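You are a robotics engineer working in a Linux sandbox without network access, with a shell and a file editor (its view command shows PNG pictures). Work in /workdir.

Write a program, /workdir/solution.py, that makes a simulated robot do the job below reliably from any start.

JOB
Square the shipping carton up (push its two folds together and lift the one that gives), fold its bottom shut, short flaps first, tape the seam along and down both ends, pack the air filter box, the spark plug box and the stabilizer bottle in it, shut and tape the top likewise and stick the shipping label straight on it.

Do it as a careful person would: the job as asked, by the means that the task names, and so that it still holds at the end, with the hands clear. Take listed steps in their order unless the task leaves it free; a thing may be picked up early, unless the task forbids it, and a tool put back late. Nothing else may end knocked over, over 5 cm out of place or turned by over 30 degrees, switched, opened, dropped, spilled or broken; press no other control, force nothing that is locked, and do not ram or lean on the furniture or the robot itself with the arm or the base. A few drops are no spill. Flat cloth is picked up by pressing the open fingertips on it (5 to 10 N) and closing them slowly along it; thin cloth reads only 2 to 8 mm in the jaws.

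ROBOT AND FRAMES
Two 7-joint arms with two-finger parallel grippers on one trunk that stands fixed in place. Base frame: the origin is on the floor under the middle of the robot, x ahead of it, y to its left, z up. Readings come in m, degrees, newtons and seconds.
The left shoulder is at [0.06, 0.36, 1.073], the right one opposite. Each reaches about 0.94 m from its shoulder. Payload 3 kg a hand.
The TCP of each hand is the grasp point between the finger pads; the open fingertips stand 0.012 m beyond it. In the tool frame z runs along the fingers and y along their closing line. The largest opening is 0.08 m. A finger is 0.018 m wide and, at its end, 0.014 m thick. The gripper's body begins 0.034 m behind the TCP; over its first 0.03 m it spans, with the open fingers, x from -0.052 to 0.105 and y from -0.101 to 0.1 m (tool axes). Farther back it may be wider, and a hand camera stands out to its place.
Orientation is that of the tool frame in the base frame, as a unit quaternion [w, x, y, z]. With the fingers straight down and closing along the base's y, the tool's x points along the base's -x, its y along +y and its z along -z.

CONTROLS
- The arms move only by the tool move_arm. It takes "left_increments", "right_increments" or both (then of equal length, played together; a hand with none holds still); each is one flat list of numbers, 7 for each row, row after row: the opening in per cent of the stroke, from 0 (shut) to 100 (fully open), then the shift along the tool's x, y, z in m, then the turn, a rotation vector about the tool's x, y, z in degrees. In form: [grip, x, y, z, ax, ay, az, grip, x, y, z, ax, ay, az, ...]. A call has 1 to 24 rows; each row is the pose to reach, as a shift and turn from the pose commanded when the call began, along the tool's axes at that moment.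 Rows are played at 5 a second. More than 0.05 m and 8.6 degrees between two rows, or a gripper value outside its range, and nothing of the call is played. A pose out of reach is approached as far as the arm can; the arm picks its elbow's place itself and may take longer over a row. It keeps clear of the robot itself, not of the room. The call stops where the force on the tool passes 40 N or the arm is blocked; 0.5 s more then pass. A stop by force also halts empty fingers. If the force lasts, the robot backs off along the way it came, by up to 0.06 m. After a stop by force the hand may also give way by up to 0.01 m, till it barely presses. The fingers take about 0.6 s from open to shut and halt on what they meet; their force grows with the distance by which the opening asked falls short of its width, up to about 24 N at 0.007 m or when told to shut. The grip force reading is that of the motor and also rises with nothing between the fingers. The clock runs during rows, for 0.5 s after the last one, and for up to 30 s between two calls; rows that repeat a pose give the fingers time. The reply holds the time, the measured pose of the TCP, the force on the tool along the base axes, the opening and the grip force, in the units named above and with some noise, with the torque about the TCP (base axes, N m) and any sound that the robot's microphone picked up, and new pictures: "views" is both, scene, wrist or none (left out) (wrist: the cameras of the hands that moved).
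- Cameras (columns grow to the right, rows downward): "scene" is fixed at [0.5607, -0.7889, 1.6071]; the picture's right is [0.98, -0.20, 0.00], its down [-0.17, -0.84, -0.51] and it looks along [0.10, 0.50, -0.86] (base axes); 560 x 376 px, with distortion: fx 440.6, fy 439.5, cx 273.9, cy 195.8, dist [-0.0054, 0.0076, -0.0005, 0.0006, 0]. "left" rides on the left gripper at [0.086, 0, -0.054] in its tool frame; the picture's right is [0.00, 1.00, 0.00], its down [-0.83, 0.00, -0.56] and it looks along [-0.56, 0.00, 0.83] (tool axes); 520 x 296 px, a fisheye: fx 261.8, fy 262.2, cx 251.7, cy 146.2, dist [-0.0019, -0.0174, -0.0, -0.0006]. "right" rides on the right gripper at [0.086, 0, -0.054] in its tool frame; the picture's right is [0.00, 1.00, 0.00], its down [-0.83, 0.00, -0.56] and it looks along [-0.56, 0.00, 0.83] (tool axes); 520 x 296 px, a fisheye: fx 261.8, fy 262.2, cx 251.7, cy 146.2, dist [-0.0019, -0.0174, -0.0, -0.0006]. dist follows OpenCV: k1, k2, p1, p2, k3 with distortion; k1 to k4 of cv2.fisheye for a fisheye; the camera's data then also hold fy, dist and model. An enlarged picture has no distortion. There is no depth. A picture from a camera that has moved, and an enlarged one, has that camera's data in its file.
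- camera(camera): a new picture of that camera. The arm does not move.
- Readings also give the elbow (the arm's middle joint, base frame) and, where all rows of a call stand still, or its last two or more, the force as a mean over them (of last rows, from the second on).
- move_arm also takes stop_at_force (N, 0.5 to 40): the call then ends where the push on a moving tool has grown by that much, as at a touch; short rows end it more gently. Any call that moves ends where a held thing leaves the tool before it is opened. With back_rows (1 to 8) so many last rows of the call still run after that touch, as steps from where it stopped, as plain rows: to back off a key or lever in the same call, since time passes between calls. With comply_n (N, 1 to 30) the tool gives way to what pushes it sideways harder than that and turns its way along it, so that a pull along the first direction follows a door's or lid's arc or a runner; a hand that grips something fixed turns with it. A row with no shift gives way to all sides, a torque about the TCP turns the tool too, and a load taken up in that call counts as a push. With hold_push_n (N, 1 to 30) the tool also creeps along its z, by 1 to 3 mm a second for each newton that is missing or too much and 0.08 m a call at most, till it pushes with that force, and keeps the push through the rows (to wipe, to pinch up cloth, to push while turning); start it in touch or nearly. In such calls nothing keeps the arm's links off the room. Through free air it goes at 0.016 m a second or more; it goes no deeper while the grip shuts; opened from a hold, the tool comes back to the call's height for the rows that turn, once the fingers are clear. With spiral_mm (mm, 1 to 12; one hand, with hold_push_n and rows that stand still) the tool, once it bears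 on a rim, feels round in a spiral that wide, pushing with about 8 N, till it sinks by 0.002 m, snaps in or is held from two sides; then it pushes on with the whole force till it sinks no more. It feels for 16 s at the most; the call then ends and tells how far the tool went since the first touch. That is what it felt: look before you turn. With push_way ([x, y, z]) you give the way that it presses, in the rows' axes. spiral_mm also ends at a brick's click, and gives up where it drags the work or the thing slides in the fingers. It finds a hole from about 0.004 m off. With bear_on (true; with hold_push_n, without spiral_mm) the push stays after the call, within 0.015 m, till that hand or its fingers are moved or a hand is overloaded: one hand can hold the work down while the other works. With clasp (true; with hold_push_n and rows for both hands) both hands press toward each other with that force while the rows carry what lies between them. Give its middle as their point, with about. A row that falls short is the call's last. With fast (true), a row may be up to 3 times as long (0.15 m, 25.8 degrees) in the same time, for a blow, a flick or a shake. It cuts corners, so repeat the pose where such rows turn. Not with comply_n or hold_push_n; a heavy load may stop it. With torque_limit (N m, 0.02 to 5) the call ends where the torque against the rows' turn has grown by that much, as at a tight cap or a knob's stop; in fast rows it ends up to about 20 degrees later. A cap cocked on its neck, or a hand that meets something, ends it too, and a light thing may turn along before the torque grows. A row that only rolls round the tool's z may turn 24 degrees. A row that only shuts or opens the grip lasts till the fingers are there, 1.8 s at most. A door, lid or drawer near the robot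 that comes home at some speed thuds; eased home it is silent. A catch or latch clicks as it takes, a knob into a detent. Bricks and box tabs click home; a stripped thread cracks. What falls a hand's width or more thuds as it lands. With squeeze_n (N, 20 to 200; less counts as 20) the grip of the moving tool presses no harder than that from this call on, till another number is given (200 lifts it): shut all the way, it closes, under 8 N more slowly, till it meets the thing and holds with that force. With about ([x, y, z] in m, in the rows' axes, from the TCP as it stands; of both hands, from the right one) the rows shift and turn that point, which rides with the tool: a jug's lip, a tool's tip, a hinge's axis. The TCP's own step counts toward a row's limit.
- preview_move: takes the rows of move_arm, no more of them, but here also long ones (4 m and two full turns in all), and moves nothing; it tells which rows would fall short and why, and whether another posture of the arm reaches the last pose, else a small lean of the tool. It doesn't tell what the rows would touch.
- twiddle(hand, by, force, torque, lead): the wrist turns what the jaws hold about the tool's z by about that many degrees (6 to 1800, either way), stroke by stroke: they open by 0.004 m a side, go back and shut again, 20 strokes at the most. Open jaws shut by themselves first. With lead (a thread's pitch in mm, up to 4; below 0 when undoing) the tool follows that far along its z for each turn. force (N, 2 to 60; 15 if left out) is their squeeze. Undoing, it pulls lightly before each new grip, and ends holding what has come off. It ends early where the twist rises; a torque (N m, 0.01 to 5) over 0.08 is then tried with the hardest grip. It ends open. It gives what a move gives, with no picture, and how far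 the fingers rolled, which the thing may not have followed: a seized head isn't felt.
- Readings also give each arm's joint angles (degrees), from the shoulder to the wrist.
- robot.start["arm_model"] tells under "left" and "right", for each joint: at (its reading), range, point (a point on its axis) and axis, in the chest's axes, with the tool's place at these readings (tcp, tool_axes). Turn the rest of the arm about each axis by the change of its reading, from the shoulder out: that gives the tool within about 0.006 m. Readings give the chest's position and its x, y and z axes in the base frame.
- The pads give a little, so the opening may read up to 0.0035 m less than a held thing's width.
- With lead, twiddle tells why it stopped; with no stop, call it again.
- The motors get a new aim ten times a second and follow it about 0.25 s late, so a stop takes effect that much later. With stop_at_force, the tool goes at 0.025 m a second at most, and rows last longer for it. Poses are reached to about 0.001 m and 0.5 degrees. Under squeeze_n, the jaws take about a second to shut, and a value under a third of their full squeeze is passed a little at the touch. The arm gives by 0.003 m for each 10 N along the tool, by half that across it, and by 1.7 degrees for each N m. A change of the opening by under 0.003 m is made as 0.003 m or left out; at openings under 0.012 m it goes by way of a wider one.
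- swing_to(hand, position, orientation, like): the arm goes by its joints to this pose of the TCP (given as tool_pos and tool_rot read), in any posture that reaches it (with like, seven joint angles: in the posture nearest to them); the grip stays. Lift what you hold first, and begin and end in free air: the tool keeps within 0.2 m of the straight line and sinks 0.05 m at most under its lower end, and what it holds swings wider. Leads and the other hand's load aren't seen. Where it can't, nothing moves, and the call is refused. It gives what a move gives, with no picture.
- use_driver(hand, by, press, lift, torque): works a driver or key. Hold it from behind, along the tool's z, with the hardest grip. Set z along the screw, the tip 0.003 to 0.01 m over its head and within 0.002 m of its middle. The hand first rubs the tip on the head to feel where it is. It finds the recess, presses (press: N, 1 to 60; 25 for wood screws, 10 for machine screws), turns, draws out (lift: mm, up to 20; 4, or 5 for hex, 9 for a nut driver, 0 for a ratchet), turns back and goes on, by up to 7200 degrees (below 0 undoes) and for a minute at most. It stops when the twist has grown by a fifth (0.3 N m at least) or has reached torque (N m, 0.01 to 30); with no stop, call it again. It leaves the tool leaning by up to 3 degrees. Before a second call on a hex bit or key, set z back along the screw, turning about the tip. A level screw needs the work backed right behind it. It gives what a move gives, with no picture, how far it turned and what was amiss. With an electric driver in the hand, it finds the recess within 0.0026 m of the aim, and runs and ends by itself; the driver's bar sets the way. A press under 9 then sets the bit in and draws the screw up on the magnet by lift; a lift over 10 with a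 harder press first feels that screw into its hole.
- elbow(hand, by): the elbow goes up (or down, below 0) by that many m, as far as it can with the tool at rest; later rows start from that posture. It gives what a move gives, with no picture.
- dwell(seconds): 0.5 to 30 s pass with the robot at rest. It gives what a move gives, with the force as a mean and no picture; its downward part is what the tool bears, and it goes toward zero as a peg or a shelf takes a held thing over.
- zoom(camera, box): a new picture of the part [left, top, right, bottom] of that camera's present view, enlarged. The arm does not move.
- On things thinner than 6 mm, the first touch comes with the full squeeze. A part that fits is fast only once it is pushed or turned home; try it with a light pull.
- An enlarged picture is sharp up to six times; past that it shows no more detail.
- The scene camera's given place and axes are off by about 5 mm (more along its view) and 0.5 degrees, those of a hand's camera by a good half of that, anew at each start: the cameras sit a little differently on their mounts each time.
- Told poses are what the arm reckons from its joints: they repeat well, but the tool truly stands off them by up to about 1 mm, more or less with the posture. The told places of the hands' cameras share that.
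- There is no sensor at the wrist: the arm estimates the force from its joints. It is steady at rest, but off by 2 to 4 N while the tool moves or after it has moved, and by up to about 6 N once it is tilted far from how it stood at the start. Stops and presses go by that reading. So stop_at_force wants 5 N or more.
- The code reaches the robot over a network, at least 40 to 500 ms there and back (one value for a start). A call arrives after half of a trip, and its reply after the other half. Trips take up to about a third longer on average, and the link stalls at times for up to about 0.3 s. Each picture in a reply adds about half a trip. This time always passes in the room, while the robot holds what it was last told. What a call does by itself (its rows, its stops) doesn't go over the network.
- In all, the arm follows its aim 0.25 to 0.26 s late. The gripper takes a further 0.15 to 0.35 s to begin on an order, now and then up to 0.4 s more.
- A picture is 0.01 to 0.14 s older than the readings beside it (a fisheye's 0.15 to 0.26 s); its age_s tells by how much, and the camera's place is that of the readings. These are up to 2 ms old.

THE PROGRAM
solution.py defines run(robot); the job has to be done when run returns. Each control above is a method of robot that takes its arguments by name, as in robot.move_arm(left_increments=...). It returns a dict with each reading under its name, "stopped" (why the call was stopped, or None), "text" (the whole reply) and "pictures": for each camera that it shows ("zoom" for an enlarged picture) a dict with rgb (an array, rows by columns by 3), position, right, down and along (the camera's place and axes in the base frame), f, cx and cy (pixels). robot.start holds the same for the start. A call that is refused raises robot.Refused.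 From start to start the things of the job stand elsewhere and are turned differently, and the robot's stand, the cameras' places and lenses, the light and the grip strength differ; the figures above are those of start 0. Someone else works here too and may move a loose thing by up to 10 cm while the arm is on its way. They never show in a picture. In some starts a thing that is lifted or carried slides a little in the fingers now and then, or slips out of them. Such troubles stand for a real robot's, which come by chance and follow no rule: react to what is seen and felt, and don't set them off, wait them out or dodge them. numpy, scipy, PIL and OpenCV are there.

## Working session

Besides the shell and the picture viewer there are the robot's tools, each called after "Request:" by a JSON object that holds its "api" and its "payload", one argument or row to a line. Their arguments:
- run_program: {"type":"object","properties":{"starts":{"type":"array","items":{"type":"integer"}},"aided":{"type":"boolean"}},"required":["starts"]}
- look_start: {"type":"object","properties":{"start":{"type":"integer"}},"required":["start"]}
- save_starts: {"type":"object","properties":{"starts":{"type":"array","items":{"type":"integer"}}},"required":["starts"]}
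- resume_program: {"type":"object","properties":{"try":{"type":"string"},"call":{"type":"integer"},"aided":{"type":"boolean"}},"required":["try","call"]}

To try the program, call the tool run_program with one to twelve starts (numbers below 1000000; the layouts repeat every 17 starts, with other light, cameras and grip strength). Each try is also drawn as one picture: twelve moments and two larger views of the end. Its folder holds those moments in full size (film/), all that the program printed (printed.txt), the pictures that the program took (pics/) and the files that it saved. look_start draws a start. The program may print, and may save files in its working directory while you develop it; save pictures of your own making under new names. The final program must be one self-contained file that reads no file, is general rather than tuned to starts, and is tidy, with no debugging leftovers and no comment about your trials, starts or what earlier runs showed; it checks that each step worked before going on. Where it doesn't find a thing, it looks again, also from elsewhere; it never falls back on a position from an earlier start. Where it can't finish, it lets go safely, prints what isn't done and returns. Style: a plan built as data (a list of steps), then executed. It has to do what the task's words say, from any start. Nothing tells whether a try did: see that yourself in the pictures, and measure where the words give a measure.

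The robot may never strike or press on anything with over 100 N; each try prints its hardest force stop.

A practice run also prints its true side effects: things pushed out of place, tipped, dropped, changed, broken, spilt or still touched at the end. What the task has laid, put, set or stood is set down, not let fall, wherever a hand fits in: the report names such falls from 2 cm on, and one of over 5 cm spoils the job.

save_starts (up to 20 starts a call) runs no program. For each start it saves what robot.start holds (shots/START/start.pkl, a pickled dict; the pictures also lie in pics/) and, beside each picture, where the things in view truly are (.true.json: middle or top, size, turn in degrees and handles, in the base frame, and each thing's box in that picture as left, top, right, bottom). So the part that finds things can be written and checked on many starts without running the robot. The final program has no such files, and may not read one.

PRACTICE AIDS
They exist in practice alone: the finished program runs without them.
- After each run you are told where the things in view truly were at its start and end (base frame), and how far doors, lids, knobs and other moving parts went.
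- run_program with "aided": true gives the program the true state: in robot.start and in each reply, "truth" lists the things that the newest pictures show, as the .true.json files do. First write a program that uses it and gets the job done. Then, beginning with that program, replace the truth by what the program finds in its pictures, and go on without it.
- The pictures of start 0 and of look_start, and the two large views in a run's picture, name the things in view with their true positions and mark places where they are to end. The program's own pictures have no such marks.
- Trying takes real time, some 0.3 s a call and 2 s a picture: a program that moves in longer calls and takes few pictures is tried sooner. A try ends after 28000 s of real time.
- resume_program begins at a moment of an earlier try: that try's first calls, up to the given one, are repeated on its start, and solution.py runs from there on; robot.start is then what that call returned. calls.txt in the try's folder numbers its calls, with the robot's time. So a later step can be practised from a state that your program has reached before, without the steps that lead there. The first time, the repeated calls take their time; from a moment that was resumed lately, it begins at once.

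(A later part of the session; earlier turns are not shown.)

```bash
cd /workdir; cat src/h_moves.py src/i_places.py
```

```text
# ---------------------------------------------------------------- strokes of the hands

# Waypoints for one hand or both, in m and degrees a row, with rows of rest at the end.  A push of
# `limit` N means a jam; a stroke with `gauge` presses the fingertips on the table to feel its height.
Stroke = namedtuple("Stroke", "left right step turn hold limit gauge", defaults=[None, None, 0.018, 8, 1, None, False])


def pair(sides, pose_for, stages, **pace):
    """A stroke through some stages in which each hand works on its own side of the carton."""
    return Stroke(*([pose_for(k, *np.atleast_1d(stage)) for stage in stages] for k in sides), **pace)


def path_of(hand, strokes):
    return [pose for stroke in strokes for pose in getattr(stroke, hand) or ()]


def edge_at(point, R, grip):
    """The pose that puts the fingertips' edge on the camera's side at a point."""
    return Pose(point - R @ FINGERTIP, R, grip)


def way(carton, to, lift):
    """The carton on its way to another place or stance, so far over the table."""
    over = [carton.posed(pose.p, pose.R).pose for pose in [carton.pose] + interpolate(carton.pose, to.pose, 12)]
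    return [shifted(pose, lift * Z) for pose in over] + over[-1:]


def carried(pose, carton, to, lift):
    return [compose(stage, relative(carton.pose, pose)) for stage in way(carton, to, lift)]


def dragging(carton, to):
    """Both fingertips of the right hand press on the flat carton and slide it along."""
    press = Pose(at_height(carton.c + 0.02 * carton.a, TABLE + 0.019), level(carton.yaw + 90) @ DOWN, 100)
    path = carried(press, carton, to, 0)
    return [Stroke(right=[shifted(press, 0.02 * Z)]), Stroke(right=[press], step=0.005, hold=2),
            Stroke(right=path, step=0.012, turn=3), Stroke(right=[shifted(path[-1], 0.04 * Z)])]


# By the walls' angle: the left hand's lean, its height on the wall, and how far the carton slides along.
RISING = np.array([(20, 10, 0.004, 0), (26, 15, 0.0055, 0), (32, 22, 0.0075, 0.005), (40, 30, 0.01, 0.01),
                   (48, 38, 0.013, 0.02), (56, 45, 0.016, 0.03), (64, 52, 0.024, 0.04), (72, 58, 0.032, 0.05),
                   (80, 64, 0.04, 0.05), (90, 70, 0.045, 0.05)])


def squared(carton):
    slide = RISING[-1, 3] - np.interp(carton.skew, RISING[:, 0], RISING[:, 3])
    return lying(carton.wall(2) + slide * carton.a, carton.yaw, 90)


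def squaring(carton, to):
    """Push the folds together, lift the right one and bend the walls past square, so that they stay."""
    a = carton.a
    left_fold, right_fold = (at_height(carton.wall(2), TABLE) + along * a for along in (-0.11, 0.26))

    def edge(k, point, lean):
        out = (-a, a)[k]
        return edge_at(point, aim(-blend(Z, out, lean), -out), 60)

    def flat(k, inward, up):
        if k == 0:
            return edge(0, left_fold + inward * a + (0.003 + up) * Z, 8)
        return edge(1, right_fold - inward * a + (0.0088 + up) * Z, 12)

    def rising(k, angle, out=0.0, up=0.0):
        lean, height, slide = (np.interp(angle, RISING[:, 0], column) for column in RISING.T[1:])
        middle, wall = at_height(to.c, TABLE + 0.0035 + up) + (slide - RISING[-1, 3]) * a, blend(a, Z, angle)
        if k == 0:
            point = middle - (0.107 + out) * a + (height - 0.0035) / wall[2] * wall + CARD * blend(Z, -a, angle)
            return edge(0, point, lean)
        return edge(1, middle + (0.11 + out) * a + 0.15 * wall - (0.006 * Z if angle > 50 else 0.002 * a), 12)

    if carton.skew < 12:
        start = [pair((0, 1), flat, [(-0.008, 0.012)]),
                 Stroke([flat(0, -0.008, -0.003)], [flat(1, -0.008, -0.0076)], step=0.004, hold=2, gauge=True),
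                 pair((0, 1), flat, [(-0.008, 0)], step=0.004, hold=2),
                 pair((0, 1), flat, [(0.015, 0)], step=0.002, hold=2),
                 Stroke(right=[flat(1, 0.015, 0.03)], step=0.003)]
    else:
        first = max(20, carton.skew)
        up = 0.0085 if first > 50 else 0.001
        start = [pair((0, 1), rising, [(first, 0.02, up)]),
                 pair((0, 1), rising, [(first, -0.003, up), (first, -0.002, 0)], step=0.004)]
    aside = rising(0, 90, 0.12, 0.15)._replace(R=rising(0, 50).R)
    return start + [
        pair((0, 1), rising, [angle for angle in RISING[:, 0] if angle > min(carton.skew, 89)], step=0.008),
        Stroke(left=[rising(0, 90, 0.03, 0.02), aside], step=0.03),
        Stroke(right=[rising(1, angle) for angle in (100, 110, 120, 130)], step=0.008, hold=60),
        Stroke(right=[rising(1, angle, 0.03, 0.02) for angle in (130, 110, 90)], step=0.012),
        Stroke(right=[rising(1, 90, 0.06, 0.05)])]


def clasping(carton, to, sides, offset, camera):
    """Clasp two opposite walls between the hands and tip the carton over."""
    def hold(k, away):
        out = carton.outward(k)
        return edge_at(carton.wall(k) + offset + (CARD + away) * out, aim(-blend(out, camera, 13), camera), 50)

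    tight, loose, clear = ([carried(hold(k, away), carton, to, 0.012) for k in sides] for away in (-0.0045, 0.02, 0.035))
    return [pair(sides, hold, [0.02]), pair(sides, hold, [-0.0045], step=0.006, hold=2),
            Stroke(*(path[:1] for path in tight), step=0.006),
            Stroke(*(path[1:-1] for path in tight), step=0.01, turn=4),
            Stroke(*(path[-1:] for path in tight), step=0.004, hold=2),
            Stroke(*([near[-1], shifted(far[-1], 0.04 * Z)] for near, far in zip(loose, clear)))]


def edge_pinch(carton, k, angle, grip, aside=0.0, slant=0):
    """The jaws over the free edge of a long flap, the camera toward -a and slanted that way."""
    hinge, along, normal = carton.flap(k, angle)
    p = hinge + (FLAP - 0.014) * along + CARD / 2 * normal + aside * carton.a
    return Pose(p, aim(-blend(along, -carton.a, slant), -carton.a), grip)


def by_the_flap(carton, to, hand, lift, aside, slant):
    """Carry the carton by its -n long flap."""
    pinch = edge_pinch(carton, 2, carton.flaps[2], 50, aside, slant)
    path = carried(gripping(pinch, 0), carton, to, lift)
    loose = gripping(path[-1], 50)
    return [Stroke(**{hand: poses}, **pace) for poses, pace in (
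        ([backed(pinch, 0.045)], {}), ([pinch], {}), ([gripping(pinch, 0)], dict(hold=5)),
        (path[:-1], dict(turn=5)), (path[-1:], dict(step=0.006)), ([loose], dict(hold=4)), ([backed(loose, 0.05)], {}))]


def carrying(carton, to):
    """Bring the carton to another place or stance in the way that its present stance allows."""
    if carton.skew < 12:
        return dragging(carton, to)
    if abs(carton.n[2]) > 0.9:
        return clasping(carton, to, SHORT, 0.03 * carton.n + 0.018 * carton.u, blend(carton.n, carton.u, 54))
    if carton.flaps[2:].max() > 20 and carton.u[2] > 0.9:
        return clasping(carton, to, (3, 2), 0.025 * carton.u, blend(carton.u, -carton.a, 15))
    if carton.u[2] < -0.9:
        return clasping(carton, to, LONG, -0.055 * carton.a - 0.012 * carton.u, blend(-carton.u, -carton.a, 40))
    if abs(carton.a[2]) > 0.9:
        return by_the_flap(carton, to, "left", 0.012, -0.06, 35)
    return by_the_flap(carton, to, "right", 0.002, 0, 0)


def pushing(carton, k, angle, radius, lean, camera):
    """The open hand leaning outward, its inmost fingertip corners on a flap's outer face."""
    hinge, along, normal = carton.flap(k, angle)
    out = carton.outward(k)
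    R = aim(-blend(Z, out, lean), camera)
    corners = np.array([(x, side * y, z) for side in (-1, 1) if side * R[:, 1] @ out < 0.1
                        for x in (-.009, .009) for y in (0.04, 0.054) for z in (0.0123, 0)]) @ R.T
    heights = corners @ normal
    weights = np.exp((heights.min() - heights) / 0.001)
    spot = weights @ corners / weights.sum()
    return Pose(hinge + radius * along - spot + (CARD + spot @ normal - heights.min()) * normal, R, 100)


def creasing_short(carton, _):
    """Push both short flaps far inward and hold them there, so that they spring back to shut."""
    def push(k, angle, out=0.0, up=0.0):
        radius, lean = np.interp(angle, [0, 60, 135], [0.062, 0.05, 0.04]), np.interp(angle, [-45, 0, 135], [62, 45, 25])
        return shifted(pushing(carton, k, angle, radius, lean, -carton.n), out * carton.outward(k) + up * Z - 0.015 * carton.n)

    first = carton.flaps[:2].min() - 8
    return [pair(SHORT, push, [(first, 0.03, 0.01)]), pair(SHORT, push, np.linspace(first, 135, 14), step=0.01),
            pair(SHORT, push, [141, 147], step=0.004, hold=75),
            pair(SHORT, push, [135, 115, 100, 80, 60, (40, 0.02, 0.03)])]


def creasing_long(carton, _):
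    """Push both long flaps down on the short ones; they spring back half way."""
    def push(k, angle, away=0.0):
        radius, lean = np.interp(angle, [0, 76], [0.06, 0.05]), np.interp(angle, [-30, 0, 76], [55, 50, 40])
        return shifted(pushing(carton, k, angle, radius, lean, carton.outward(k)), away * (carton.outward(k) + Z))

    first = carton.flaps[2:].min() - 12
    return [pair((3, 2), push, [(first, 0.01)]), pair((3, 2), push, [first, first + 20], step=0.008),
            pair((3, 2), push, np.linspace(first + 20, 84, 9), step=0.005, hold=0, limit=24),
            pair((3, 2), push, [84], hold=40), pair((3, 2), push, [60, 40, 25, (25, 0.03)])]


def spreading(carton, sides, widest):
    """Bend two opposite flaps outward with the fingertips, from within."""
    def press(k, angle, back=0.0):
        hinge, along, _ = carton.flap(k, angle)
        out = carton.outward(k)
        return backed(edge_at(hinge + 0.058 * along, aim(-blend(Z, out, 25), out), 60), back)

    first = carton.flaps[list(sides)].max() + 14
    return [pair(sides, press, [(first, 0.05)]), pair(sides, press, [first], step=0.015),
            pair(sides, press, np.linspace(first, widest, 9), step=0.01, hold=10),
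            pair(sides, press, [*np.linspace(widest, -15, 6), (-15, 0.05)], step=0.015)]


def spreading_short(carton, _):
    return spreading(carton, SHORT, -82)


def spreading_long(carton, _):
    return spreading(carton, (3, 2), -88)


def raising_long(carton, _):
    """Pinch both spread long flaps and roll them up again."""
    def pinch(k, share, grip, back=0.0):
        angle = carton.flaps[k] + share * (-2 - carton.flaps[k])
        return backed(edge_pinch(carton, k, angle, grip, *((0.068, 0), (-0.068, 20))[k - 2]), back)

    return [pair((3, 2), pinch, [(0, 50, 0.045)]), pair((3, 2), pinch, [(0, 50)]),
            pair((3, 2), pinch, [(0, 0)], hold=5),
            pair((3, 2), pinch, [(share, 0) for share in np.linspace(0, 1, 7)], turn=5, hold=8),
            pair((3, 2), pinch, [(0.75, 0)], turn=5), pair((3, 2), pinch, [(0.75, 50)], hold=4),
            pair((3, 2), pinch, [(0.75, 50, 0.05)])]


def straddling(carton):
    """The left hand brings both long flaps down, one fingertip on each, near the -a end."""
    def pose(angle, half, press=0.0):
        c, s = cos_sin(angle)
        height = HALF[2] + ((HALF[1] - half) * c + CARD) / s - press
        R = aim(-blend(Z, -carton.a, 35), -carton.a)
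        return edge_at(carton.c - 0.07 * carton.a + height * Z, R, grip_for(2 * half))

    return [Stroke([pose(30, 0.04, -0.02)]),
            Stroke([pose(*stage) for stage in ((30, 0.04), (40, 0.04), (50, 0.036), (60, 0.03), (75, 0.022),
                                               (90, 0.018), (90, 0.018, 0.008))], step=0.006)]


def holding_down(carton, press):
    """Both left fingertips on the +n long flap beside the tape's lane, the hand leaning away from it."""
    point = carton.c - 0.02 * carton.a + 0.055 * carton.n + (OUTER[2] - press) * Z
    return edge_at(point, aim(-blend(Z, carton.n, 45), carton.n), 100)


# The hand leans so far that the handle all but touches its camera: so the heavy gun cannot droop in the jaws.
GUN_GRASP = Pose(np.array([-0.041, -0.0155, 0.004]), aim(-blend(Z, -X, 17), -X), 0)


def rolling(carton, along, height, tilt):
    """The gun's frame with it upright in the lane, its roller so far toward -a and over the top."""
    G = frame(blend(-Z, -carton.a, tilt), blend(carton.a, -Z, tilt))
    return Pose(carton.c - along * carton.a + (OUTER[2] + 0.002 + height) * Z - G @ ROLLER, G)


def pressing(carton, along, tilt, force):
    """As rolling, with the roller on the top, allowing for how the arm gives."""
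    stiff, soft = blend(-Z, -carton.a, tilt + 11.5), blend(carton.a, -Z, tilt + 11.5)
    return shifted(rolling(carton, along, 0.01, tilt), -force * (0.00036 * stiff[2] * stiff + 0.0018 * soft[2] * soft))


def taping(carton, _):
    """In outline, where the hands go while they tape."""
    lane = [(-0.14, 0.03, -10), (-0.14, -0.042, -10), (-0.114, 0.005, -10), (0.1, 0.005, -15), (0.13, 0.005, -45),
            (0.125, -0.046, -60), (0.125, -0.046, -38), (0.15, 0.04, -45)]
    return straddling(carton) + [Stroke([holding_down(carton, 0)], [compose(rolling(carton, *at), GUN_GRASP) for at in lane])]


# Where the hand lets each good go: along and across the carton, how much higher than it took the good
# from the table, and its roll and lean in degrees.
Slot = namedtuple("Slot", "along across up roll lean")
PACKING_LEAN = 16
SLOTS = {AIR_FILTER: Slot(-0.025, -0.008, 0.019, -20, 18), SPARK_PLUG: Slot(0.038, -0.008, 0.025, 25, 18),
         BOTTLE: Slot(0.013, -0.004, 0.0045, 0, PACKING_LEAN)}


def lowering(carton, slot, taken_at):
    """The right hand in the open carton, its camera over the -n wall."""
    p = at_height(carton.c, taken_at + slot.up) + slot.along * carton.a + slot.across * carton.n
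    return Pose(p, rot(-carton.n, slot.roll) @ aim(-blend(Z, carton.n, slot.lean), -carton.n), 60)


def packing(carton, _):
    """In outline, where the right hand goes while it packs."""
    return [Stroke(right=[lowering(carton, slot, TABLE + 2 * KINDS[name].stances[0][1]) for name, slot in SLOTS.items()])]


HANGING_LABEL = np.array([[-0.04, 0, 0.11], [0.04, 0, 0.11]])  # its far corners, seen from the hand


def label_place(carton):
    return carton.c + OUTER[2] * Z + 0.036 * carton.n


def laying(carton):
    """The left hand lets the hanging label's far edge down on the top, and then the rest of it."""
    far = label_place(carton) + 0.054 * carton.a
    return [Pose(far - back * carton.a + height * Z, aim(blend(carton.a, -Z, pitch), -carton.n), 0)
            for back, height, pitch in ((0.077, 0.1, 32), (0.077, 0.07, 32), (0.088, 0.052, 34),
                                        (0.096, 0.036, 40), (0.097, 0.026, 46), (0.097, 0.022, 46))]


def labelling(carton, _):
    """In outline, where the left hand goes while it lays the label."""
    return [Stroke(laying(carton))]


# ---------------------------------------------------------------- choosing places

SHARED = np.array([0.68, -0.26, 0])  # about here both arms reach, and the feeder and the gun leave room
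STRETCH = 0.705


def lowest(points):
    """Of the points over each small patch of the table, the lowest."""
    points = points[np.argsort(points[:, 2])]
    return points[np.unique(np.round(points[:, :2] / 0.008), axis=0, return_index=True)[1]]


def rim(box):
    """Points along a box's edges."""
    return edge_samples(tuple(box.half), box.round, 0.02)[:, :3] @ box.R.T + box.c


def part(items, first, last):
    return items[int(first * len(items)):int(np.ceil(last * len(items)))]


def hands_sweep(strokes, span=(0, 1)):
    return [placed(hand_shape(pose.grip), pose) for hand in HANDS
            for pose in densify(part(path_of(hand, strokes), *span), 0.025)]


def sweep(strokes, carton, to, span=(0, 1)):
    """The points that the hands and the carton pass through."""
    stages = [carton.changed(c=pose.p, M=pose.R) for pose in way(carton, to, 0)[:-1]] + [to]
    return lowest(np.vstack(hands_sweep(strokes, span)
                            + [rim(solid) for stage in part(stages, *span) for solid in stage.solids()]))


def excess(value, easy, hard):
    """A cost that is 0 up to an easy value and 1 at a hard one, and steep beyond that."""
    share = np.maximum((value - easy) / (hard - easy), 0)
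    return share ** 3 + 30 * np.maximum(share - 1, 0)


class Station:
    """The steps that are done in one place, from the carry that leads there to the one that leads away."""

    def __init__(self, bench, carton, steps):
        self.bench, self.arms = bench, bench.rig.arms
        carton = carton.posed(SHARED, carton.M)
        self.first, self.paths, self.eases = steps[0].after(carton), [], {}
        points, feet = [], []
        for step in steps:
            to = step.after(carton)
            strokes = step.strokes(carton, to)
            span = (0.6, 1) if step is steps[0] else (0, 0.4) if step.strokes is carrying else (0, 1)
            points.append(sweep(strokes, carton, to, span))
            feet += [skin(Box(to.c, to.M, OUTER))] * (span[1] == 1)
            self.paths += [(hand, part(path_of(hand, strokes), *span)) for hand in HANDS if path_of(hand, strokes)]
            carton = to
        self.points, self.feet = lowest(np.vstack(points)), np.vstack(feet)
        self.tools = [(hand, np.array([pose.p for pose in path]), np.array([pose.R[:, 2] for pose in path]))
                      for hand, path in self.paths]

    def motion(self, dx, dy, turn):
        return Pose(self.first.c + [dx, dy, 0] - level(turn) @ self.first.c, level(turn))

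    def strain(self, *shift):
        """What it costs in reach, and in overhang at the table's edge, to do the steps so far off."""
        motion = self.motion(*shift)
        stretch = max(self.arms[hand].stretch(placed(places, motion), ways @ motion.R.T).max()
                      for hand, places, ways in self.tools)
        return excess(stretch, 0.64, STRETCH) + excess(self.bench.front - placed(self.feet, motion)[:, 0].min(), -0.02, 0.02)

    def crowding(self, *shift):
        """What it costs in nearness to the things that have to stay where they are."""
        return excess(clearance(placed(self.points, self.motion(*shift)), self.bench.solids(*GOODS)), 0.05, 0.008)

    def cramp(self, dx, dy, turn):
        """What it costs in nearness to the joints' limits."""
        cell = round(dx / 0.025), round(dy / 0.04), turn
        if cell not in self.eases:
            self.eases[cell] = min(self.bench.rig.best_ease(hand, [compose(self.motion(dx, dy, turn), pose) for pose in path])
                                   for hand, path in self.paths)
        return excess(self.eases[cell], 16, 3)

    def best_place(self):
        """The carton at the cheapest place; the costs that take long are reckoned only where they matter."""
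        shifts = itertools.product(np.arange(-0.11, 0.09, 0.01), np.arange(-0.14, 0.11, 0.01), range(-20, 21, 5))
        queue = sorted((np.sum(np.square(shift) / [0.1, 0.1, 2000]), 0, shift) for shift in shifts)
        costs = self.strain, self.crowding, self.cramp
        while True:
            cost, known, shift = heapq.heappop(queue)
            if known == len(costs):
                return self.first.moved(*shift)
            heapq.heappush(queue, (cost + costs[known](*shift), known + 1, shift))
```

```bash
cd /workdir; cat src/g_things.py src/j_bench.py
```

```text
# ---------------------------------------------------------------- the things on the table

UPRIGHT = np.eye(3)
ON_EDGE, ON_END = frame(X, Z), frame(Z, Y)
AIR_FILTER, SPARK_PLUG, BOTTLE = GOODS = "air filter box", "spark plug box", "stabilizer bottle"
GUN, FEEDER, LABEL, LEAFLET = "tape gun", "label feeder", "shipping label", "leaflet"
LEAFLET_SLOPE = blend(X, Z, 62)
FARTHEST = 0.97  # beyond this x stands the leaflet, with pictures of the things on it
ROLLER = np.array([0.143, -0.053, 0.0])

# solids, of which the first `painted` have the colour; stances as (axes, height); yaws to try;
# how far the thing's middle may lie from a spot of its colour
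Kind = namedtuple("Kind", "solids painted paint stances yaws span", defaults=[0.03])


def white(r, g, b):
    return (b > 1.3) & (b > 0.78 * r)


def orange(r, g, b):
    return (b < 0.33 * r) & (g < 0.72 * r)


KINDS = {
    AIR_FILTER: Kind([block(0 * X, UPRIGHT, 0.0575, 0.027, 0.016)], 1, lambda r, g, b: b > 1.7 * r,
                     [(UPRIGHT, 0.016), (ON_EDGE, 0.027), (ON_END, 0.0575)], (0, 45, 90, 135)),
    SPARK_PLUG: Kind([block(0 * X, UPRIGHT, 0.045, 0.013, 0.013)], 1, lambda r, g, b: (b < 0.42 * g) & (g > 0.72 * r),
                     [(UPRIGHT, 0.013), (ON_END, 0.045)], (0, 45, 90, 135)),
    BOTTLE: Kind([drum(-0.015 * Z, UPRIGHT, 0.021, 0.0245), drum(0.032 * Z, UPRIGHT, 0.0125, 0.0075)], 1,
                 lambda r, g, b: (g > 1.3 * r) & (g > 1.2 * b),
                 [(UPRIGHT, 0.0395), (ON_END, 0.021)], range(0, 360, 45)),
    GUN: Kind([Box(np.array([-0.09, -0.0155, 0]), frame(Y, Z), np.array([0.012, 0.018, 0.063]), True),
               drum([0.036, 0.01, 0.0245], UPRIGHT, 0.038, 0.0005), drum([0.036, 0.01, -0.001], UPRIGHT, 0.0535, 0.025),
               drum(ROLLER, UPRIGHT, 0.0123, 0.026)], 2, lambda r, g, b: (r > 2.1 * g) & (r > 2 * b) & (b > 0.6 * g),
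              [(UPRIGHT, 0.029)], (-45, 0, 45), 0.11),
    FEEDER: Kind([block(0 * X, UPRIGHT, 0.057, 0.038, 0.0002), block([0.026, 0, -0.038], UPRIGHT, 0.059, 0.06, 0.037)],
                 1, white, [(UPRIGHT, 0.075)], (-45, 0, 45)),
    LABEL: Kind([block(0 * X, UPRIGHT, 0.057, 0.038, 0.0002)], 1, white, [(UPRIGHT, 0)], (0, 45, 90, 135)),
    LEAFLET: Kind([block(0 * X, frame(LEAFLET_SLOPE, Y), 0.1485, 0.21, 0.0005)], 1, white,
                  [(UPRIGHT, 0.1485 * LEAFLET_SLOPE[2])], (0,), (0.12, 0.2))}


class Thing:
    """A rigid thing of a known kind, with its middle c and its axes M."""

    def __init__(self, name, c, M):
        self.name, self.c, self.M = name, np.array(c, float), M
        self.kind, self.pose = KINDS[name], Pose(self.c, M)

    def moved(self, dx, dy, turn):
        return Thing(self.name, self.c + [dx, dy, 0], level(turn) @ self.M)

    def solids(self):
        return [s._replace(c=self.c + self.M @ s.c, R=self.M @ s.R) for s in self.kind.solids]

    def skin(self):
        return np.vstack([skin(solid) for solid in self.solids()])

    def likeness(self, views):
        """How well the pictures bear the thing out, by its outline and its colour: about 1.4 at best."""
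        solids = self.solids()
        share, count = agreement(views, solids, 0.004)
        contrast, pixels = np.array([view.stands_out(solids[:self.kind.painted], self.kind.paint) for view in views]).T
        return share * count / (count + 10) + contrast @ np.sqrt(pixels) / (np.sqrt(pixels).sum() + 1e-9)


def snapped(views, thing, spacing=0.004):
    """The thing shifted and turned a little, till it lies on the pictures' edges."""
    return thing.moved(*fit(views, lambda v: thing.moved(*v).solids(), [0, 0, 0], [0.01, 0.01, 6], spacing))


def find(name, views, places, base=TABLE):
    """The best match for a thing near any of the places, and its likeness; off the table, only in its usual stance."""
    kind, matches = KINDS[name], [(0, None)]
    stances = kind.stances if base == TABLE else kind.stances[:1]
    size = np.ptp(Thing(name, 0 * X, UPRIGHT).skin(), axis=0).max()
    turns = np.linspace(-22.5, 22.5, int(size / 0.016) + 2)
    for place in places:
        near = [view for view in views if view.sees(place + 0.02 * np.array([X, -X, Y, -Y])).sum() > 1]
        near = sorted(near, key=lambda view: np.linalg.norm(view.p - place))[:3]
        for (M, height), yaw in itertools.product(stances if near else (), kind.yaws):
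            thing = Thing(name, at_height(place, base + height), level(yaw) @ M)
            if name == BOTTLE and M is UPRIGHT and yaw:
                continue
            for shift in scan(near, thing.solids(), thing.c, kind.span, turns, 1 + (size > 0.2), 0.005, size / 20):
                match = snapped(near, thing.moved(*shift))
                matches.append((match.likeness(near), match))
    return max(matches, key=lambda match: match[0])


def coloured_places(name, views, base=TABLE):
    """The places within the arms' reach that show a thing's colour."""
    kind, places = KINDS[name], []
    for view in views:
        for spot in view.spots(kind.paint, base + kind.stances[0][1]):
            if 0.5 < spot[0] < FARTHEST and -0.9 < spot[1] < 0.35 and all(np.linalg.norm(spot - place) > 0.03 for place in places):
                places.append(spot)
    return places


def table_front(views):
    """The x of the table's front edge."""
    edge = block([0.54, -0.25, TABLE], UPRIGHT, 0.0002, 0.45, 0.0002)
    return edge.c[0] + scan(views, [edge], edge.c, (0.1, 0), np.arange(-5, 5.1, 0.5), 1, 0.003)[0][0]


def flap_angle(views, carton, k):
    """The angle at which the pictures show a flap."""
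    solids, scores = carton.solids(), {}
    for angle in range(-75, 103, 3):
        solids[4 + k] = carton.flap_panel(k, angle)
        scores[angle] = (sum(view.support(*view.outline(solids, 0.008, [4 + k])[2:]).sum() for view in views)
                         - 0.03 * min(abs(angle - carton.flaps[k]), 50))
    return max(scores, key=scores.get)


def fitted_carton(views, carton):
    """The carton as the pictures show it, if it is nearly as given, and how well they bear it out."""
    def varied(v):
        changed = carton.moved(*v[:3]).changed(skew=carton.skew + v[3], flaps=carton.flaps + flaps_free * v[4:])
        return changed.posed(changed.c, changed.M)

    flaps_free = carton.u[2] > 0.9 and not carton.is_shut()
    for flap_spread in (6, 4) if flaps_free else (4,):
        carton = varied(fit(views, lambda v: varied(v).solids(), np.zeros(8), [0.01, 0.01, 5, 4] + [flap_spread] * 4))
        if flap_spread == 6:
            for k in LONG + SHORT:
                if k in LONG or carton.flaps[2:].min() < 25:
                    carton = carton.folded([k], flap_angle(views, carton, k))
    share, count = agreement(views, carton.solids())
    return share * count / (count + 20), carton


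def find_carton(views, guesses, span, turn):
    """The best match for the carton, in one of the guessed states and within a span and a turn of it."""
    matches = [fitted_carton(views, guess.moved(*shift)) for guess in guesses
               for shift in scan(views, guess.solids(), guess.c, span, np.arange(-turn, turn + 1, 2.5), 2)]
    return max(matches, key=lambda match: match[0])


def is_taped(views, carton):
    """Whether the pictures show the tape's colour all along the seam: less blue in it than in the card beside it."""
    def blueness(view, across):
        line = [carton.c + OUTER[2] * Z + along * carton.a + across * carton.n for along in np.linspace(-0.1, 0.1, 21)]
        r, _, b = view.lookup(cv2.GaussianBlur(view.rgb, (0, 0), 0.8), view.project(np.array(line))).T
        return b / (r + 1)

    return np.any([np.maximum(blueness(view, -0.01), blueness(view, 0.01))
                   < 0.75 * np.median([blueness(view, -0.05), blueness(view, 0.05)]) for view in views], 0).mean() > 0.9


# ---------------------------------------------------------------- keeping track of the table

PARKED = {"left": Pose(np.array([0.42, 0.42, 1.08]), DOWN, 100), "right": Pose(np.array([0.42, -0.62, 1.08]), DOWN, 100)}
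# x, y, z and twist of the stops from which each hand's camera surveys the table
SURVEY = {"right": [(0.53, -0.33, 1.08, 0), (0.64, -0.15, 1.02, -70), (0.68, -0.52, 1.02, 70), (0.62, -0.56, 1.0, 0)],
          "left": [(0.56, -0.22, 1.03, 15), (0.66, -0.06, 1.02, -80), (0.64, 0.06, 1.0, 0)]}
SURE_OF_THING, SURE_OF_CARTON = 0.7, 0.42


def looking(target, towards, distance, dip):
    """The hand whose camera looks at a target from so far, toward a bearing and down by an angle."""
    R = aim(blend(heading(towards), -Z, dip + 34), -heading(towards))
    return Pose(target - distance * blend(heading(towards), -Z, dip) - R @ [0.086, 0, -0.054], R, 100)


class Bench:
    """What is known of the table, kept up to date with the hands' cameras."""

    def __init__(self, rig):
        self.rig = rig
        self.mounts = {hand: np.zeros(6) for hand in HANDS}
        self.carton, self.front = None, None
        self.things, self.packed = {}, {}
        self.doubted, self.unwatched = set(), {LEAFLET}

    def solids(self, *without):
        return [solid for name, thing in self.things.items() if name not in without for solid in thing.solids()]

    def obstacles(self, *without):
        return self.solids(*without) + (self.carton.bulk() if self.carton else [])

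    def park(self, hand):
        if np.linalg.norm(self.rig.told[hand].p - PARKED[hand].p) > 0.01:
            self.rig.travel(hand, PARKED[hand], self.obstacles())

    def go(self, hand, pose, then=()):
        """Take one hand to a pose, after parking the other one if that is in its way."""
        points = [self.rig.outline(hand, stage) for stage in densify([pose, *then])]
        beyond = (pose.p[1] - self.rig.told[OTHER[hand]].p[1]) * (1 if hand == "right" else -1)
        if beyond > -0.15 or clearance(np.vstack(points), self.rig.other_hand(hand)) < 0.04:
            self.park(OTHER[hand])
        self.rig.travel(hand, pose, self.obstacles(), then)

    def go_both(self, paths, boxes=()):
        """Take both hands to where their paths begin; the right one first if it is on the left one's side."""
        crossed = self.rig.told["right"].p[1] > paths["left"][0].p[1] - 0.22
        for hand in HANDS[::-1] if crossed else HANDS:
            self.rig.travel(hand, paths[hand][0], self.obstacles() + list(boxes), paths[hand][1:])

    def view(self, hand, pose=None):
        if pose:
            self.go(hand, pose)
        picture = self.rig.call("camera", camera=hand)["pictures"][hand]
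        return View(picture, gripping(self.rig.pose(hand), grip_for(self.rig.gap(hand))), self.mounts[hand],
                    self.rig.other_hand(hand))

    def survey(self):
        """Find the flat carton, the table's edge and the other things, and how the cameras sit on the hands."""
        self.carton, self.things = None, {}
        offset = np.random.default_rng(int(self.rig.reading["clock"])).uniform(-0.03, 0.03, 3) * [1, 1, 0]
        views = []
        for hand, stops in SURVEY.items():
            self.park(OTHER[hand])
            views += [self.view(hand, Pose(np.array(stop[:3]) + offset, level(stop[3]) @ DOWN, 100)) for stop in stops]
        _, flat = find_carton(views, [lying(SHARED + [0.04, -0.07, 0], -90, 2)], (0.16, 0.22), 50)
        flat = lying(flat.c, flat.yaw, 2)

        def model(v):
            self.mounts["left"][:], self.mounts["right"][:] = v[3:9], v[9:]
            return flat.moved(*v[:3]).solids()

        best = fit(views, model, np.zeros(15), [0.02, 0.02, 5] + ([0.003] * 3 + [0.0055] * 3) * 2,
                   reaches=(9, 7, 5, 3, 2, 2), noise=4)
        shares = [agreement([view], model(best)) for view in views]
        require(all(share > 0.35 for share, count in shares if count > 60), "the flat carton is not clearly seen")
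        self.carton = flat.moved(*best[:3])
        self.front = table_front([view.behind(self.carton.solids()) for view in views])
        likeness, leaflet = find(LEAFLET, views, [np.array([1.05, -0.3, TABLE + 0.04])])
        if likeness > SURE_OF_THING:
            self.things[LEAFLET] = leaflet
        for name in (FEEDER, GUN, *GOODS):
            self.seek(name, views)

    def confirm(self, name, views):
        """Whether the pictures show a thing about where it is thought to be; its place is then corrected."""
        views = [view.behind(self.obstacles(name)) for view in views]
        match = snapped(views, self.things[name])
        if match.likeness(views) > SURE_OF_THING:
            self.things[name] = match
        return self.things[name] is match

    def locate(self, name, views):
        """Whether the pictures show a thing in the open carton or anywhere on the table."""
        if self.is_inside(name, views) or (name in self.things and self.confirm(name, views)):
            return True
        views = [view.behind(self.obstacles(name)) for view in views]
        likeness, match = find(name, views, coloured_places(name, views))
        found = likeness > SURE_OF_THING and match.c[0] < FARTHEST
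        if found:
            self.things[name] = match
        return found

    def is_inside(self, name, views):
        """Whether the pictures show a good in the open carton; it then counts as packed."""
        carton = self.carton
        if name not in GOODS or carton.far_flaps.min() < 90 or carton.u[2] < 0.9 or carton.flaps.max() > 0:
            return False
        views = [view.behind(carton.solids()) for view in views]
        places = [place for place in coloured_places(name, views, FLOOR)
                  if distance_to(Box(carton.c, carton.M, HALF), place) < 0 and any(view.sees(place[None]) for view in views)]
        match = find(name, views, places, FLOOR)[1]
        if match:
            self.packed[name] = match
            self.things.pop(name, None)
        return bool(match)

    def seek(self, name, views=()):
        """Find a thing in the given pictures, or else look for it: where it was, and then all over the table."""
        if views and self.locate(name, views):
            return
        last = self.things[name].c if name in self.things else at_height(SHARED, TABLE)
        targets = [np.array([x, y, TABLE]) for x in (0.62, 0.82) for y in (-0.7, -0.48, -0.26, -0.04, 0.18)]
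        for target in sorted([last] + targets, key=lambda target: np.linalg.norm(target - last)):
            hand = HANDS[int(target[1] < -0.1)]
            pose = looking(at_height(target, TABLE), bearing(target - self.rig.arms[hand].shoulder), 0.4, 54)
            while clearance(self.rig.outline(hand, pose), self.obstacles()) < 0.03:
                pose = shifted(pose, 0.03 * Z)
            with contextlib.suppress(Trouble):
                if self.locate(name, [self.view(hand, pose)]):
                    return
        raise Trouble(f"the {name} is not to be seen")

    def look(self, *guesses):
        """Find the carton, which should be in one of the guessed states, from both sides; then check the rest."""
        self.carton, before = guesses[0], self.carton
        if any(abs(guess.n[2]) > 0.9 for guess in guesses):
            guesses += tuple(lying(before.c, -90, skew) for skew in (2, 25, 40, 55, 70))
        for aside, distance in (60, 0.48), (35, 0.55), (80, 0.5):
            self.go_both({hand: [looking(guesses[0].c, towards, distance, 44)]
                          for hand, towards in zip(HANDS, (-aside, aside))}, before.bulk())
            views = [self.view(hand) for hand in HANDS]
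            behind = [view.behind(self.solids()) for view in views]
            share, carton = fitted_carton(behind, guesses[0])
            if share < SURE_OF_CARTON + 0.1:
                share, carton = max((share, carton), find_carton(behind, guesses, 0.13, 45), key=lambda match: match[0])
            if share > SURE_OF_CARTON:
                self.carton = carton
                self.review(views)
                return views
        self.carton = before
        raise Trouble("the carton is not clearly seen")

    def review(self, views):
        """Look for the things that are in doubt, and for those that the pictures should show and don't."""
        for name, thing in self.things.items():
            points = np.vstack([rim(solid) for solid in thing.solids()[:thing.kind.painted]])
            clear = [view.behind(self.obstacles(name)) for view in views if np.linalg.norm(view.p - thing.c) < 0.65]
            clear = [view for view in clear if view.sees(points).mean() > 0.85]
            if clear and name not in self.unwatched and max(thing.likeness(clear), snapped(clear, thing).likeness(clear)) < 0.45:
                self.doubted.add(name)
        for name in sorted(self.doubted):
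            self.seek(name, views)
            self.doubted.remove(name)
```

```bash
cd /workdir; cat dev/shim.py; sed -n '125,170p' runs/075_start0/trace.txt
```

```text
import pickle as _pk, base64 as _b64, time as _time
np.set_printoptions(precision=4, suppress=True, linewidth=200)
TRUTH={}; FRESH={}; S=dict(n=0,rig=None,pic=None)
def log(*a):
    with open('log.txt','a') as f: print(f"[{S['n']} {S['rig'].reading['clock']:.0f}s]" if S['rig'] else '',*a,file=f)
def record(tag,**kw):
    with open('rec.pkl','ab') as f: f.write(_pk.dumps(dict(tag=tag,n=S['n'],**kw)))
def mm(v): return np.round(np.asarray(v,float)*1000,1)
def cst(k): return dict(c=k.c,M=k.M,flaps=k.flaps,far_flaps=k.far_flaps,skew=k.skew) if k else None
def tst(d): return {n:(t.c,t.M) for n,t in d.items()}
def _take(r):
    t=r.get('truth')
    if t:
        if isinstance(t,dict): t=t.get('things',[])
        FRESH.clear(); FRESH.update({x['name'].replace('shipping carton ',''):x for x in t}); TRUTH.update(FRESH)
def wrap_method(cls,name):
    old=getattr(cls,name)
    def deco(f): setattr(cls,name,lambda self,*a,**k: f(old,self,*a,**k))
    return deco
@wrap_method(Rig,'call')
def _(old,self,control,**a):
    S['rig']=self; r=old(self,control,**a); S['n']+=1; _take(r)
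    for l in r['text'].splitlines():
        if l.startswith('heard'): log('   **',l)
    if r.get('stopped'): log('   STOP',r['stopped'],[self.force(h).round() for h in HANDS])
    if control=='swing_to': log('   swing',a['hand'],np.round(a['like']),'->',self.joints(a['hand']).round())
    if control=='camera': S['pic']=r['pictures'][a['camera']]
    with open('trace.txt','a') as f:
        print(S['n'],f"{self.reading['clock']:.1f}",control[:4],*(f"| {h[0]} {self.pose(h).p.round(4)} F{self.force(h).round().astype(int)} g{self.gap(h)*1000:.1f}/{self.reading[h+'_grasp_force']:.0f}" for h in HANDS),file=f)
    return r
def show(g,tag=''):
    log(tag,*(f" | {h[0]} e{np.round((g.pose(h).p-g.told[h].p)*1000)} {g.miss(h)[1]:.1f} F{g.force(h).round(0)} g{g.gap(h)*1000:.1f} q{g.joints(h).round().astype(int)}" for h in HANDS))
@wrap_method(Bench,'view')
def _(old,self,hand,*a,**k):
    v=old(self,hand,*a,**k); g=self.rig
    record('pic',hand=hand,pic={k:(np.asarray(x) if k=='rgb' else x) for k,x in S['pic'].items()},told={h:(*g.pose(h)[:2],g.told[h].grip) for h in HANDS},gap=g.gap(hand),truth=[dict(t) for t in FRESH.values()],
           mount=self.mounts[hand].copy(),carton=cst(self.carton),things=tst(self.things))
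    return v
def carton_error(k):
    W=np.array([s.c for s in k.solids()[:4]]); T=[np.array(FRESH[n]['centre']) for n in ('shipping carton','back wall','left wall','right wall') if n in FRESH]
    o=f"c{k.c.round(4)} a{k.a.round(2)} yaw{k.yaw:.1f} u{k.u.round(1)} skew{k.skew:.0f} fl{k.flaps.round()}"
    if T:
        E=np.array([W[np.linalg.norm(W-t,axis=1).argmin()]-t for t in T]); o+=f" ERR{mm(E.mean(0))} max{mm(np.linalg.norm(E,axis=1).max())}"
        if 'shipping carton' in FRESH: o+=f" tyaw{FRESH['shipping carton']['yaw']} tilt{FRESH['shipping carton']['tilt']}"
    return o+' '+' '.join(f"{''.join(w[0] for w in n.split())}={t['now']:.0f}" for n,t in sorted(FRESH.items()) if 'now' in t)
def thing_error(t):
    n={GUN:'red tape gun',FEEDER:'shipping label'}.get(t.name,t.name); x=FRESH.get(n)
    return f"{t.name} c{t.c.round(4)} yaw{bearing(t.M[:,0]):.0f}"+(f" ERR{mm(t.c-x['centre'])} tyaw{x['yaw']} tilt{x['tilt']}" if x and 'centre' in x else '')
_fc=fitted_carton
def fitted_carton(views,carton,*a,**k):
    r=_fc(views,carton,*a,**k); S.setdefault('sh',[]).append(round(float(r[0]),2)); return r
@wrap_method(Bench,'look')
def _(old,self,*g,**k):
    record('look',guesses=[cst(x) for x in g]); S['sh']=[]
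    try: return old(self,*g,**k)
    finally: log('   look',S['sh'][:1],max(S['sh'],default=0),len(S['sh']),carton_error(self.carton))
@wrap_method(Bench,'seek')
def _(old,self,name,*a,**k):
    n=S['n']; old(self,name,*a,**k)
    if S['n']>n or name in self.doubted: log('   sought','PACKED'*(name in self.packed),thing_error(self.things.get(name) or self.packed[name]))
@wrap_method(Bench,'survey')
def _(old,self):
    old(self); FRESH.update(TRUTH); log('   flat',carton_error(self.carton),'front',round(self.front,3)); [log('     ',thing_error(t)) for t in self.things.values()]; log('   mounts',self.mounts)
@wrap_method(Bench,'confirm')
def _(old,self,name,views,*a,**k):
    before=self.things[name].c; r=old(self,name,views,*a,**k); t=self.things[name]
    log('   confirm',r,f"{t.likeness([v.behind(self.obstacles(name)) for v in views]):.2f} moved{mm(t.c-before)}",thing_error(t)); return r
@wrap_method(Packer,'take')
def _(old,self,hand,name,*a,**k):
    log('   take',hand,name); old(self,hand,name,*a,**k); log('   taken gap',mm(self.rig.gap(hand)),self.rig.reading[hand+'_grasp_force'])
@wrap_method(Packer,'recover')
def _(old,self,*a): log('   recover'); old(self,*a)
_Trouble_init=Trouble.__init__
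def _ti(self,*a): _Trouble_init(self,*a); log('   TROUBLE',*a)
Trouble.__init__=_ti
@wrap_method(Packer,'accomplish')
def _(old,self,step):
    i=PLAN.index(step); b=self.bench; S['rig']=self.rig
    log(f'== {i} {step.goal}  cpu{_time.process_time():.0f}')
    st=dict(n=S['n'],i=i,mounts=b.mounts,carton=cst(b.carton),front=b.front,things=tst(b.things),packed=tst(b.packed),told={h:tuple(p) for h,p in self.rig.told.items()},
        places={PLAN.index(s):cst(k) for s,k in self.places.items()},sweeps={PLAN.index(s):None if p is None else np.float32(p) for s,p in self.sweeps.items()},flat=cst(self.flat),fixed=self.fixed,open=cst(self.open_carton),
        extra={k:v for k,v in vars(self).items() if k.startswith('homes')})
    _pk.dump(st,open(f'state{i:02d}.pkl','wb'))
    if i>=STOP_AT: raise SystemExit
    return old(self,step)
STATE=None; STOP_AT=99
def restored(robot):
    P=Packer(robot); S['rig']=P.rig; _take(robot.start)
    if not STATE: return P,0
    import zlib; st=_pk.loads(zlib.decompress(_b64.b64decode(STATE))); b=P.bench; S['n']=st['n']; K=lambda d: Carton(**d) if d else None
    for h in HANDS: b.mounts[h][:]=st['mounts'][h]; P.rig.told[h]=Pose(*st['told'][h])
    b.carton,b.front,P.open_carton=K(st['carton']),st['front'],K(st['open'])
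    b.things={n:Thing(n,*v) for n,v in st['things'].items()}; b.packed={n:Thing(n,*v) for n,v in st['packed'].items()}
    P.places={PLAN[i]:K(d) for i,d in st['places'].items()}; P.sweeps={PLAN[i]:None if p is None else np.float64(p) for i,p in st['sweeps'].items()}
    P.flat=K(st.get('flat',st['carton'])); P.fixed=st.get('fixed',np.vstack([b.things[n].skin() for n in (FEEDER,GUN)]))
    return P,st['i']
def run(robot):
    P,i=restored(robot)
    try: P.work(PLAN[i:])
    except SystemExit: pass

@wrap_method(Packer,'feel')
def _(old,self,*a):
    r=old(self,*a); log('   feel',mm(r),self.rig.force('right').round()); return r

_sg=seen_gun_grasp
def seen_gun_grasp(v,p):
    r=_sg(v,p); g=compose(p,inverse(r)); t=FRESH.get('red tape gun')
    log('   gun slide',mm(r.p-GUN_GRASP.p),'turn',np.degrees(to_vector(r.R@GUN_GRASP.R.T)).round(1),t and (mm(g.p-t['centre']),t['tilt'])); return r
125 368.7 move | l [ 0.6606 -0.2098  1.0022] F[-2 -1  2] g80.0/0 | r [ 0.6534 -0.4089  1.0018] F[2 4 1] g80.0/0
126 371.6 move | l [ 0.5317 -0.0924  1.1647] F[0 0 0] g80.0/0 | r [ 0.6532 -0.4086  1.002 ] F[1 2 0] g80.0/0
127 374.4 move | l [ 0.5317 -0.0925  1.1647] F[-1  1  2] g80.0/0 | r [ 0.532  -0.5264  1.1646] F[-1  2  1] g80.0/0
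128 374.4 came | l [ 0.5317 -0.0925  1.1647] F[-1  1  2] g80.0/0 | r [ 0.532  -0.5264  1.1646] F[-1  2  1] g80.0/0
129 374.4 came | l [ 0.5317 -0.0925  1.1647] F[-1  1  2] g80.0/0 | r [ 0.532  -0.5264  1.1646] F[-1  2  1] g80.0/0
130 379.3 move | l [ 0.5317 -0.0924  1.1648] F[0 0 1] g80.0/0 | r [ 0.7209 -0.7171  0.8415] F[-1  0  1] g56.0/0
131 379.3 came | l [ 0.5317 -0.0924  1.1648] F[0 0 1] g80.0/0 | r [ 0.7209 -0.7171  0.8415] F[-1  0  1] g56.0/0
132 380.8 move | l [ 0.5315 -0.0924  1.1649] F[0 0 1] g80.0/0 | r [ 0.7202 -0.716   0.7976] F[-1  1 -1] g56.0/0
133 382.6 move | l [ 0.5316 -0.0925  1.1647] F[0 0 1] g80.0/0 | r [ 0.7206 -0.716   0.7712] F[ 0  0 -3] g56.0/0
134 384.8 move | l [ 0.5317 -0.0925  1.1647] F[0 0 1] g80.0/0 | r [ 0.7207 -0.7162  0.7714] F[-1  0 -2] g22.0/24
135 386.7 move | l [ 0.5318 -0.0927  1.1646] F[ 0 -1  1] g80.0/0 | r [ 0.7204 -0.7161  0.8316] F[ 1  2 -6] g22.0/24
136 389.9 move | l [ 0.5854 -0.3073  1.019 ] F[ 0 -1  0] g80.0/0 | r [ 0.72   -0.7164  0.8314] F[-2  0 -6] g22.0/24
137 394.7 move | l [ 0.5859 -0.3085  0.9335] F[ 2 -1 13] g34.8/0 | r [ 0.7199 -0.7162  0.8316] F[-2  1 -6] g22.0/24
138 399.8 move | l [ 0.5859 -0.3083  0.9335] F[ 1  0 13] g35.0/0 | r [ 0.8021 -0.3153  1.1389] F[-1  0 -2] g22.0/24
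139 400.8 move | l [ 0.5859 -0.3083  0.9335] F[ 1  0 13] g35.0/0 | r [ 0.8002 -0.313   1.1384] F[ 1  1 -5] g22.0/24
140 400.8 came | l [ 0.5859 -0.3083  0.9335] F[ 1  0 13] g35.0/0 | r [ 0.8002 -0.313   1.1384] F[ 1  1 -5] g22.0/24
141 403.2 move | l [ 0.5859 -0.3083  0.9335] F[ 1  0 13] g35.0/0 | r [ 0.8003 -0.3133  1.0661] F[ 0  2 -4] g22.0/23
142 404.8 move | l [ 0.5859 -0.3083  0.9335] F[ 1  0 13] g35.0/0 | r [ 0.7916 -0.3128  1.0664] F[ 1  2 -2] g22.0/24
143 406.2 move | l [ 0.5859 -0.3083  0.9335] F[ 1 -1 13] g35.0/0 | r [ 0.7883 -0.3132  1.0664] F[ 2  1 -3] g22.0/24
144 407.6 move | l [ 0.5859 -0.3083  0.9335] F[ 1  0 13] g35.0/0 | r [ 0.7854 -0.3134  1.0662] F[-1  1 -3] g22.0/24
145 409.0 move | l [ 0.5859 -0.3083  0.9335] F[ 1  0 13] g35.0/0 | r [ 0.7824 -0.3133  1.0666] F[ 3  1 -2] g22.0/24
146 410.4 move | l [ 0.5859 -0.3083  0.9335] F[ 1  0 13] g35.0/0 | r [ 0.7813 -0.3128  1.0661] F[ 4  0 -4] g22.0/24
147 411.8 move | l [ 0.5859 -0.3083  0.9335] F[ 1  0 13] g35.0/0 | r [ 0.78   -0.3133  1.0664] F[ 5  1 -4] g22.0/24
148 413.2 move | l [ 0.5857 -0.3083  0.9335] F[ 0  0 13] g35.0/0 | r [ 0.7788 -0.3134  1.0661] F[ 5  1 -4] g22.0/24
149 414.6 move | l [ 0.5858 -0.3083  0.9335] F[ 1  0 13] g35.0/0 | r [ 0.7775 -0.3133  1.0664] F[ 6  1 -3] g22.0/24
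150 416.0 move | l [ 0.5858 -0.3083  0.9335] F[ 1  0 13] g35.0/0 | r [ 0.7756 -0.3128  1.0663] F[ 3  3 -4] g22.2/24
151 417.3 move | l [ 0.5855 -0.3084  0.9336] F[ 0  0 13] g35.0/0 | r [ 0.7739 -0.313   1.0665] F[ 5  1 -4] g22.5/24
152 418.7 move | l [ 0.5856 -0.3084  0.9335] F[ 0  0 13] g35.0/0 | r [ 0.773  -0.3133  1.0663] F[ 5  2 -4] g22.5/24
153 420.1 move | l [ 0.5856 -0.3084  0.9335] F[ 0  0 13] g35.0/0 | r [ 0.7713 -0.3135  1.0662] F[ 6  1 -2] g22.5/24
154 421.5 move | l [ 0.5856 -0.3084  0.9335] F[ 0  0 13] g35.0/0 | r [ 0.7699 -0.3128  1.066 ] F[ 5 -1 -2] g22.7/24
155 422.9 move | l [ 0.5856 -0.3084  0.9335] F[ 0  0 13] g35.0/0 | r [ 0.7684 -0.3132  1.066 ] F[ 4  1 -2] g22.7/24
156 424.3 move | l [ 0.5855 -0.3085  0.9335] F[ 0  0 13] g35.0/0 | r [ 0.767  -0.3135  1.0663] F[ 6  1 -3] g23.0/24
157 426.7 move | l [ 0.5843 -0.3098  0.9373] F[-2 -1  9] g54.2/0 | r [ 0.7659 -0.3132  1.0656] F[ 2  0 -4] g23.0/24
158 429.1 move | l [ 0.5632 -0.3068  1.0003] F[1 1 1] g54.8/0 | r [ 0.7655 -0.3127  1.0658] F[ 0  1 -3] g22.0/24
159 431.5 move | l [ 0.5632 -0.307   1.0002] F[1 1 1] g54.8/0 | r [ 0.7653 -0.3137  1.1457] F[ 1  4 -4] g22.0/24
160 435.5 move | l [ 0.5633 -0.3073  0.9999] F[1 0 0] g54.8/0 | r [ 0.7298 -0.6407  1.0864] F[ 0  1 -3] g22.0/24
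161 437.2 move | l [ 0.5632 -0.3071  1.0001] F[0 0 1] g54.8/0 | r [ 0.7216 -0.7171  1.0156] F[0 2 0] g0.0/17
162 438.9 move | l [ 0.5633 -0.3069  1.0001] F[0 0 1] g74.7/0 | r [ 0.7216 -0.7168  1.0157] F[0 2 0] g0.0/17
163 441.3 move | l [ 0.5401 -0.3065  1.0729] F[1 1 0] g74.7/0 | r [ 0.7216 -0.7168  1.0157] F[0 1 0] g0.0/17
164 443.3 move | l [ 0.5401 -0.3066  1.0727] F[1 1 0] g74.7/0 | r [ 0.7216 -0.7168  1.0157] F[0 1 0] g20.0/0
165 445.7 move | l [ 0.5401 -0.3066  1.0728] F[1 1 0] g74.7/0 | r [ 0.7098 -0.72    1.0938] F[-1  2 -1] g20.0/0
166 449.0 move | l [ 0.5307 -0.0912  1.165 ] F[1 1 0] g79.8/0 | r [ 0.7099 -0.72    1.0936] F[ 0  1 -2] g20.0/0
167 451.9 move | l [ 0.531  -0.091   1.1651] F[1 1 1] g79.8/0 | r [ 0.5305 -0.5243  1.1645] F[ 0  2 -1] g80.0/0
168 451.9 came | l [ 0.531  -0.091   1.1651] F[1 1 1] g79.8/0 | r [ 0.5305 -0.5243  1.1645] F[ 0  2 -1] g80.0/0
169 451.9 came | l [ 0.531  -0.091   1.1651] F[1 1 1] g79.8/0 | r [ 0.5305 -0.5243  1.1645] F[ 0  2 -1] g80.0/0
170 483.5 move | l [ 0.5309 -0.091   1.1651] F[1 0 2] g79.8/0 | r [ 0.6695 -0.8155  0.8431] F[-3  4  1] g56.0/0
```

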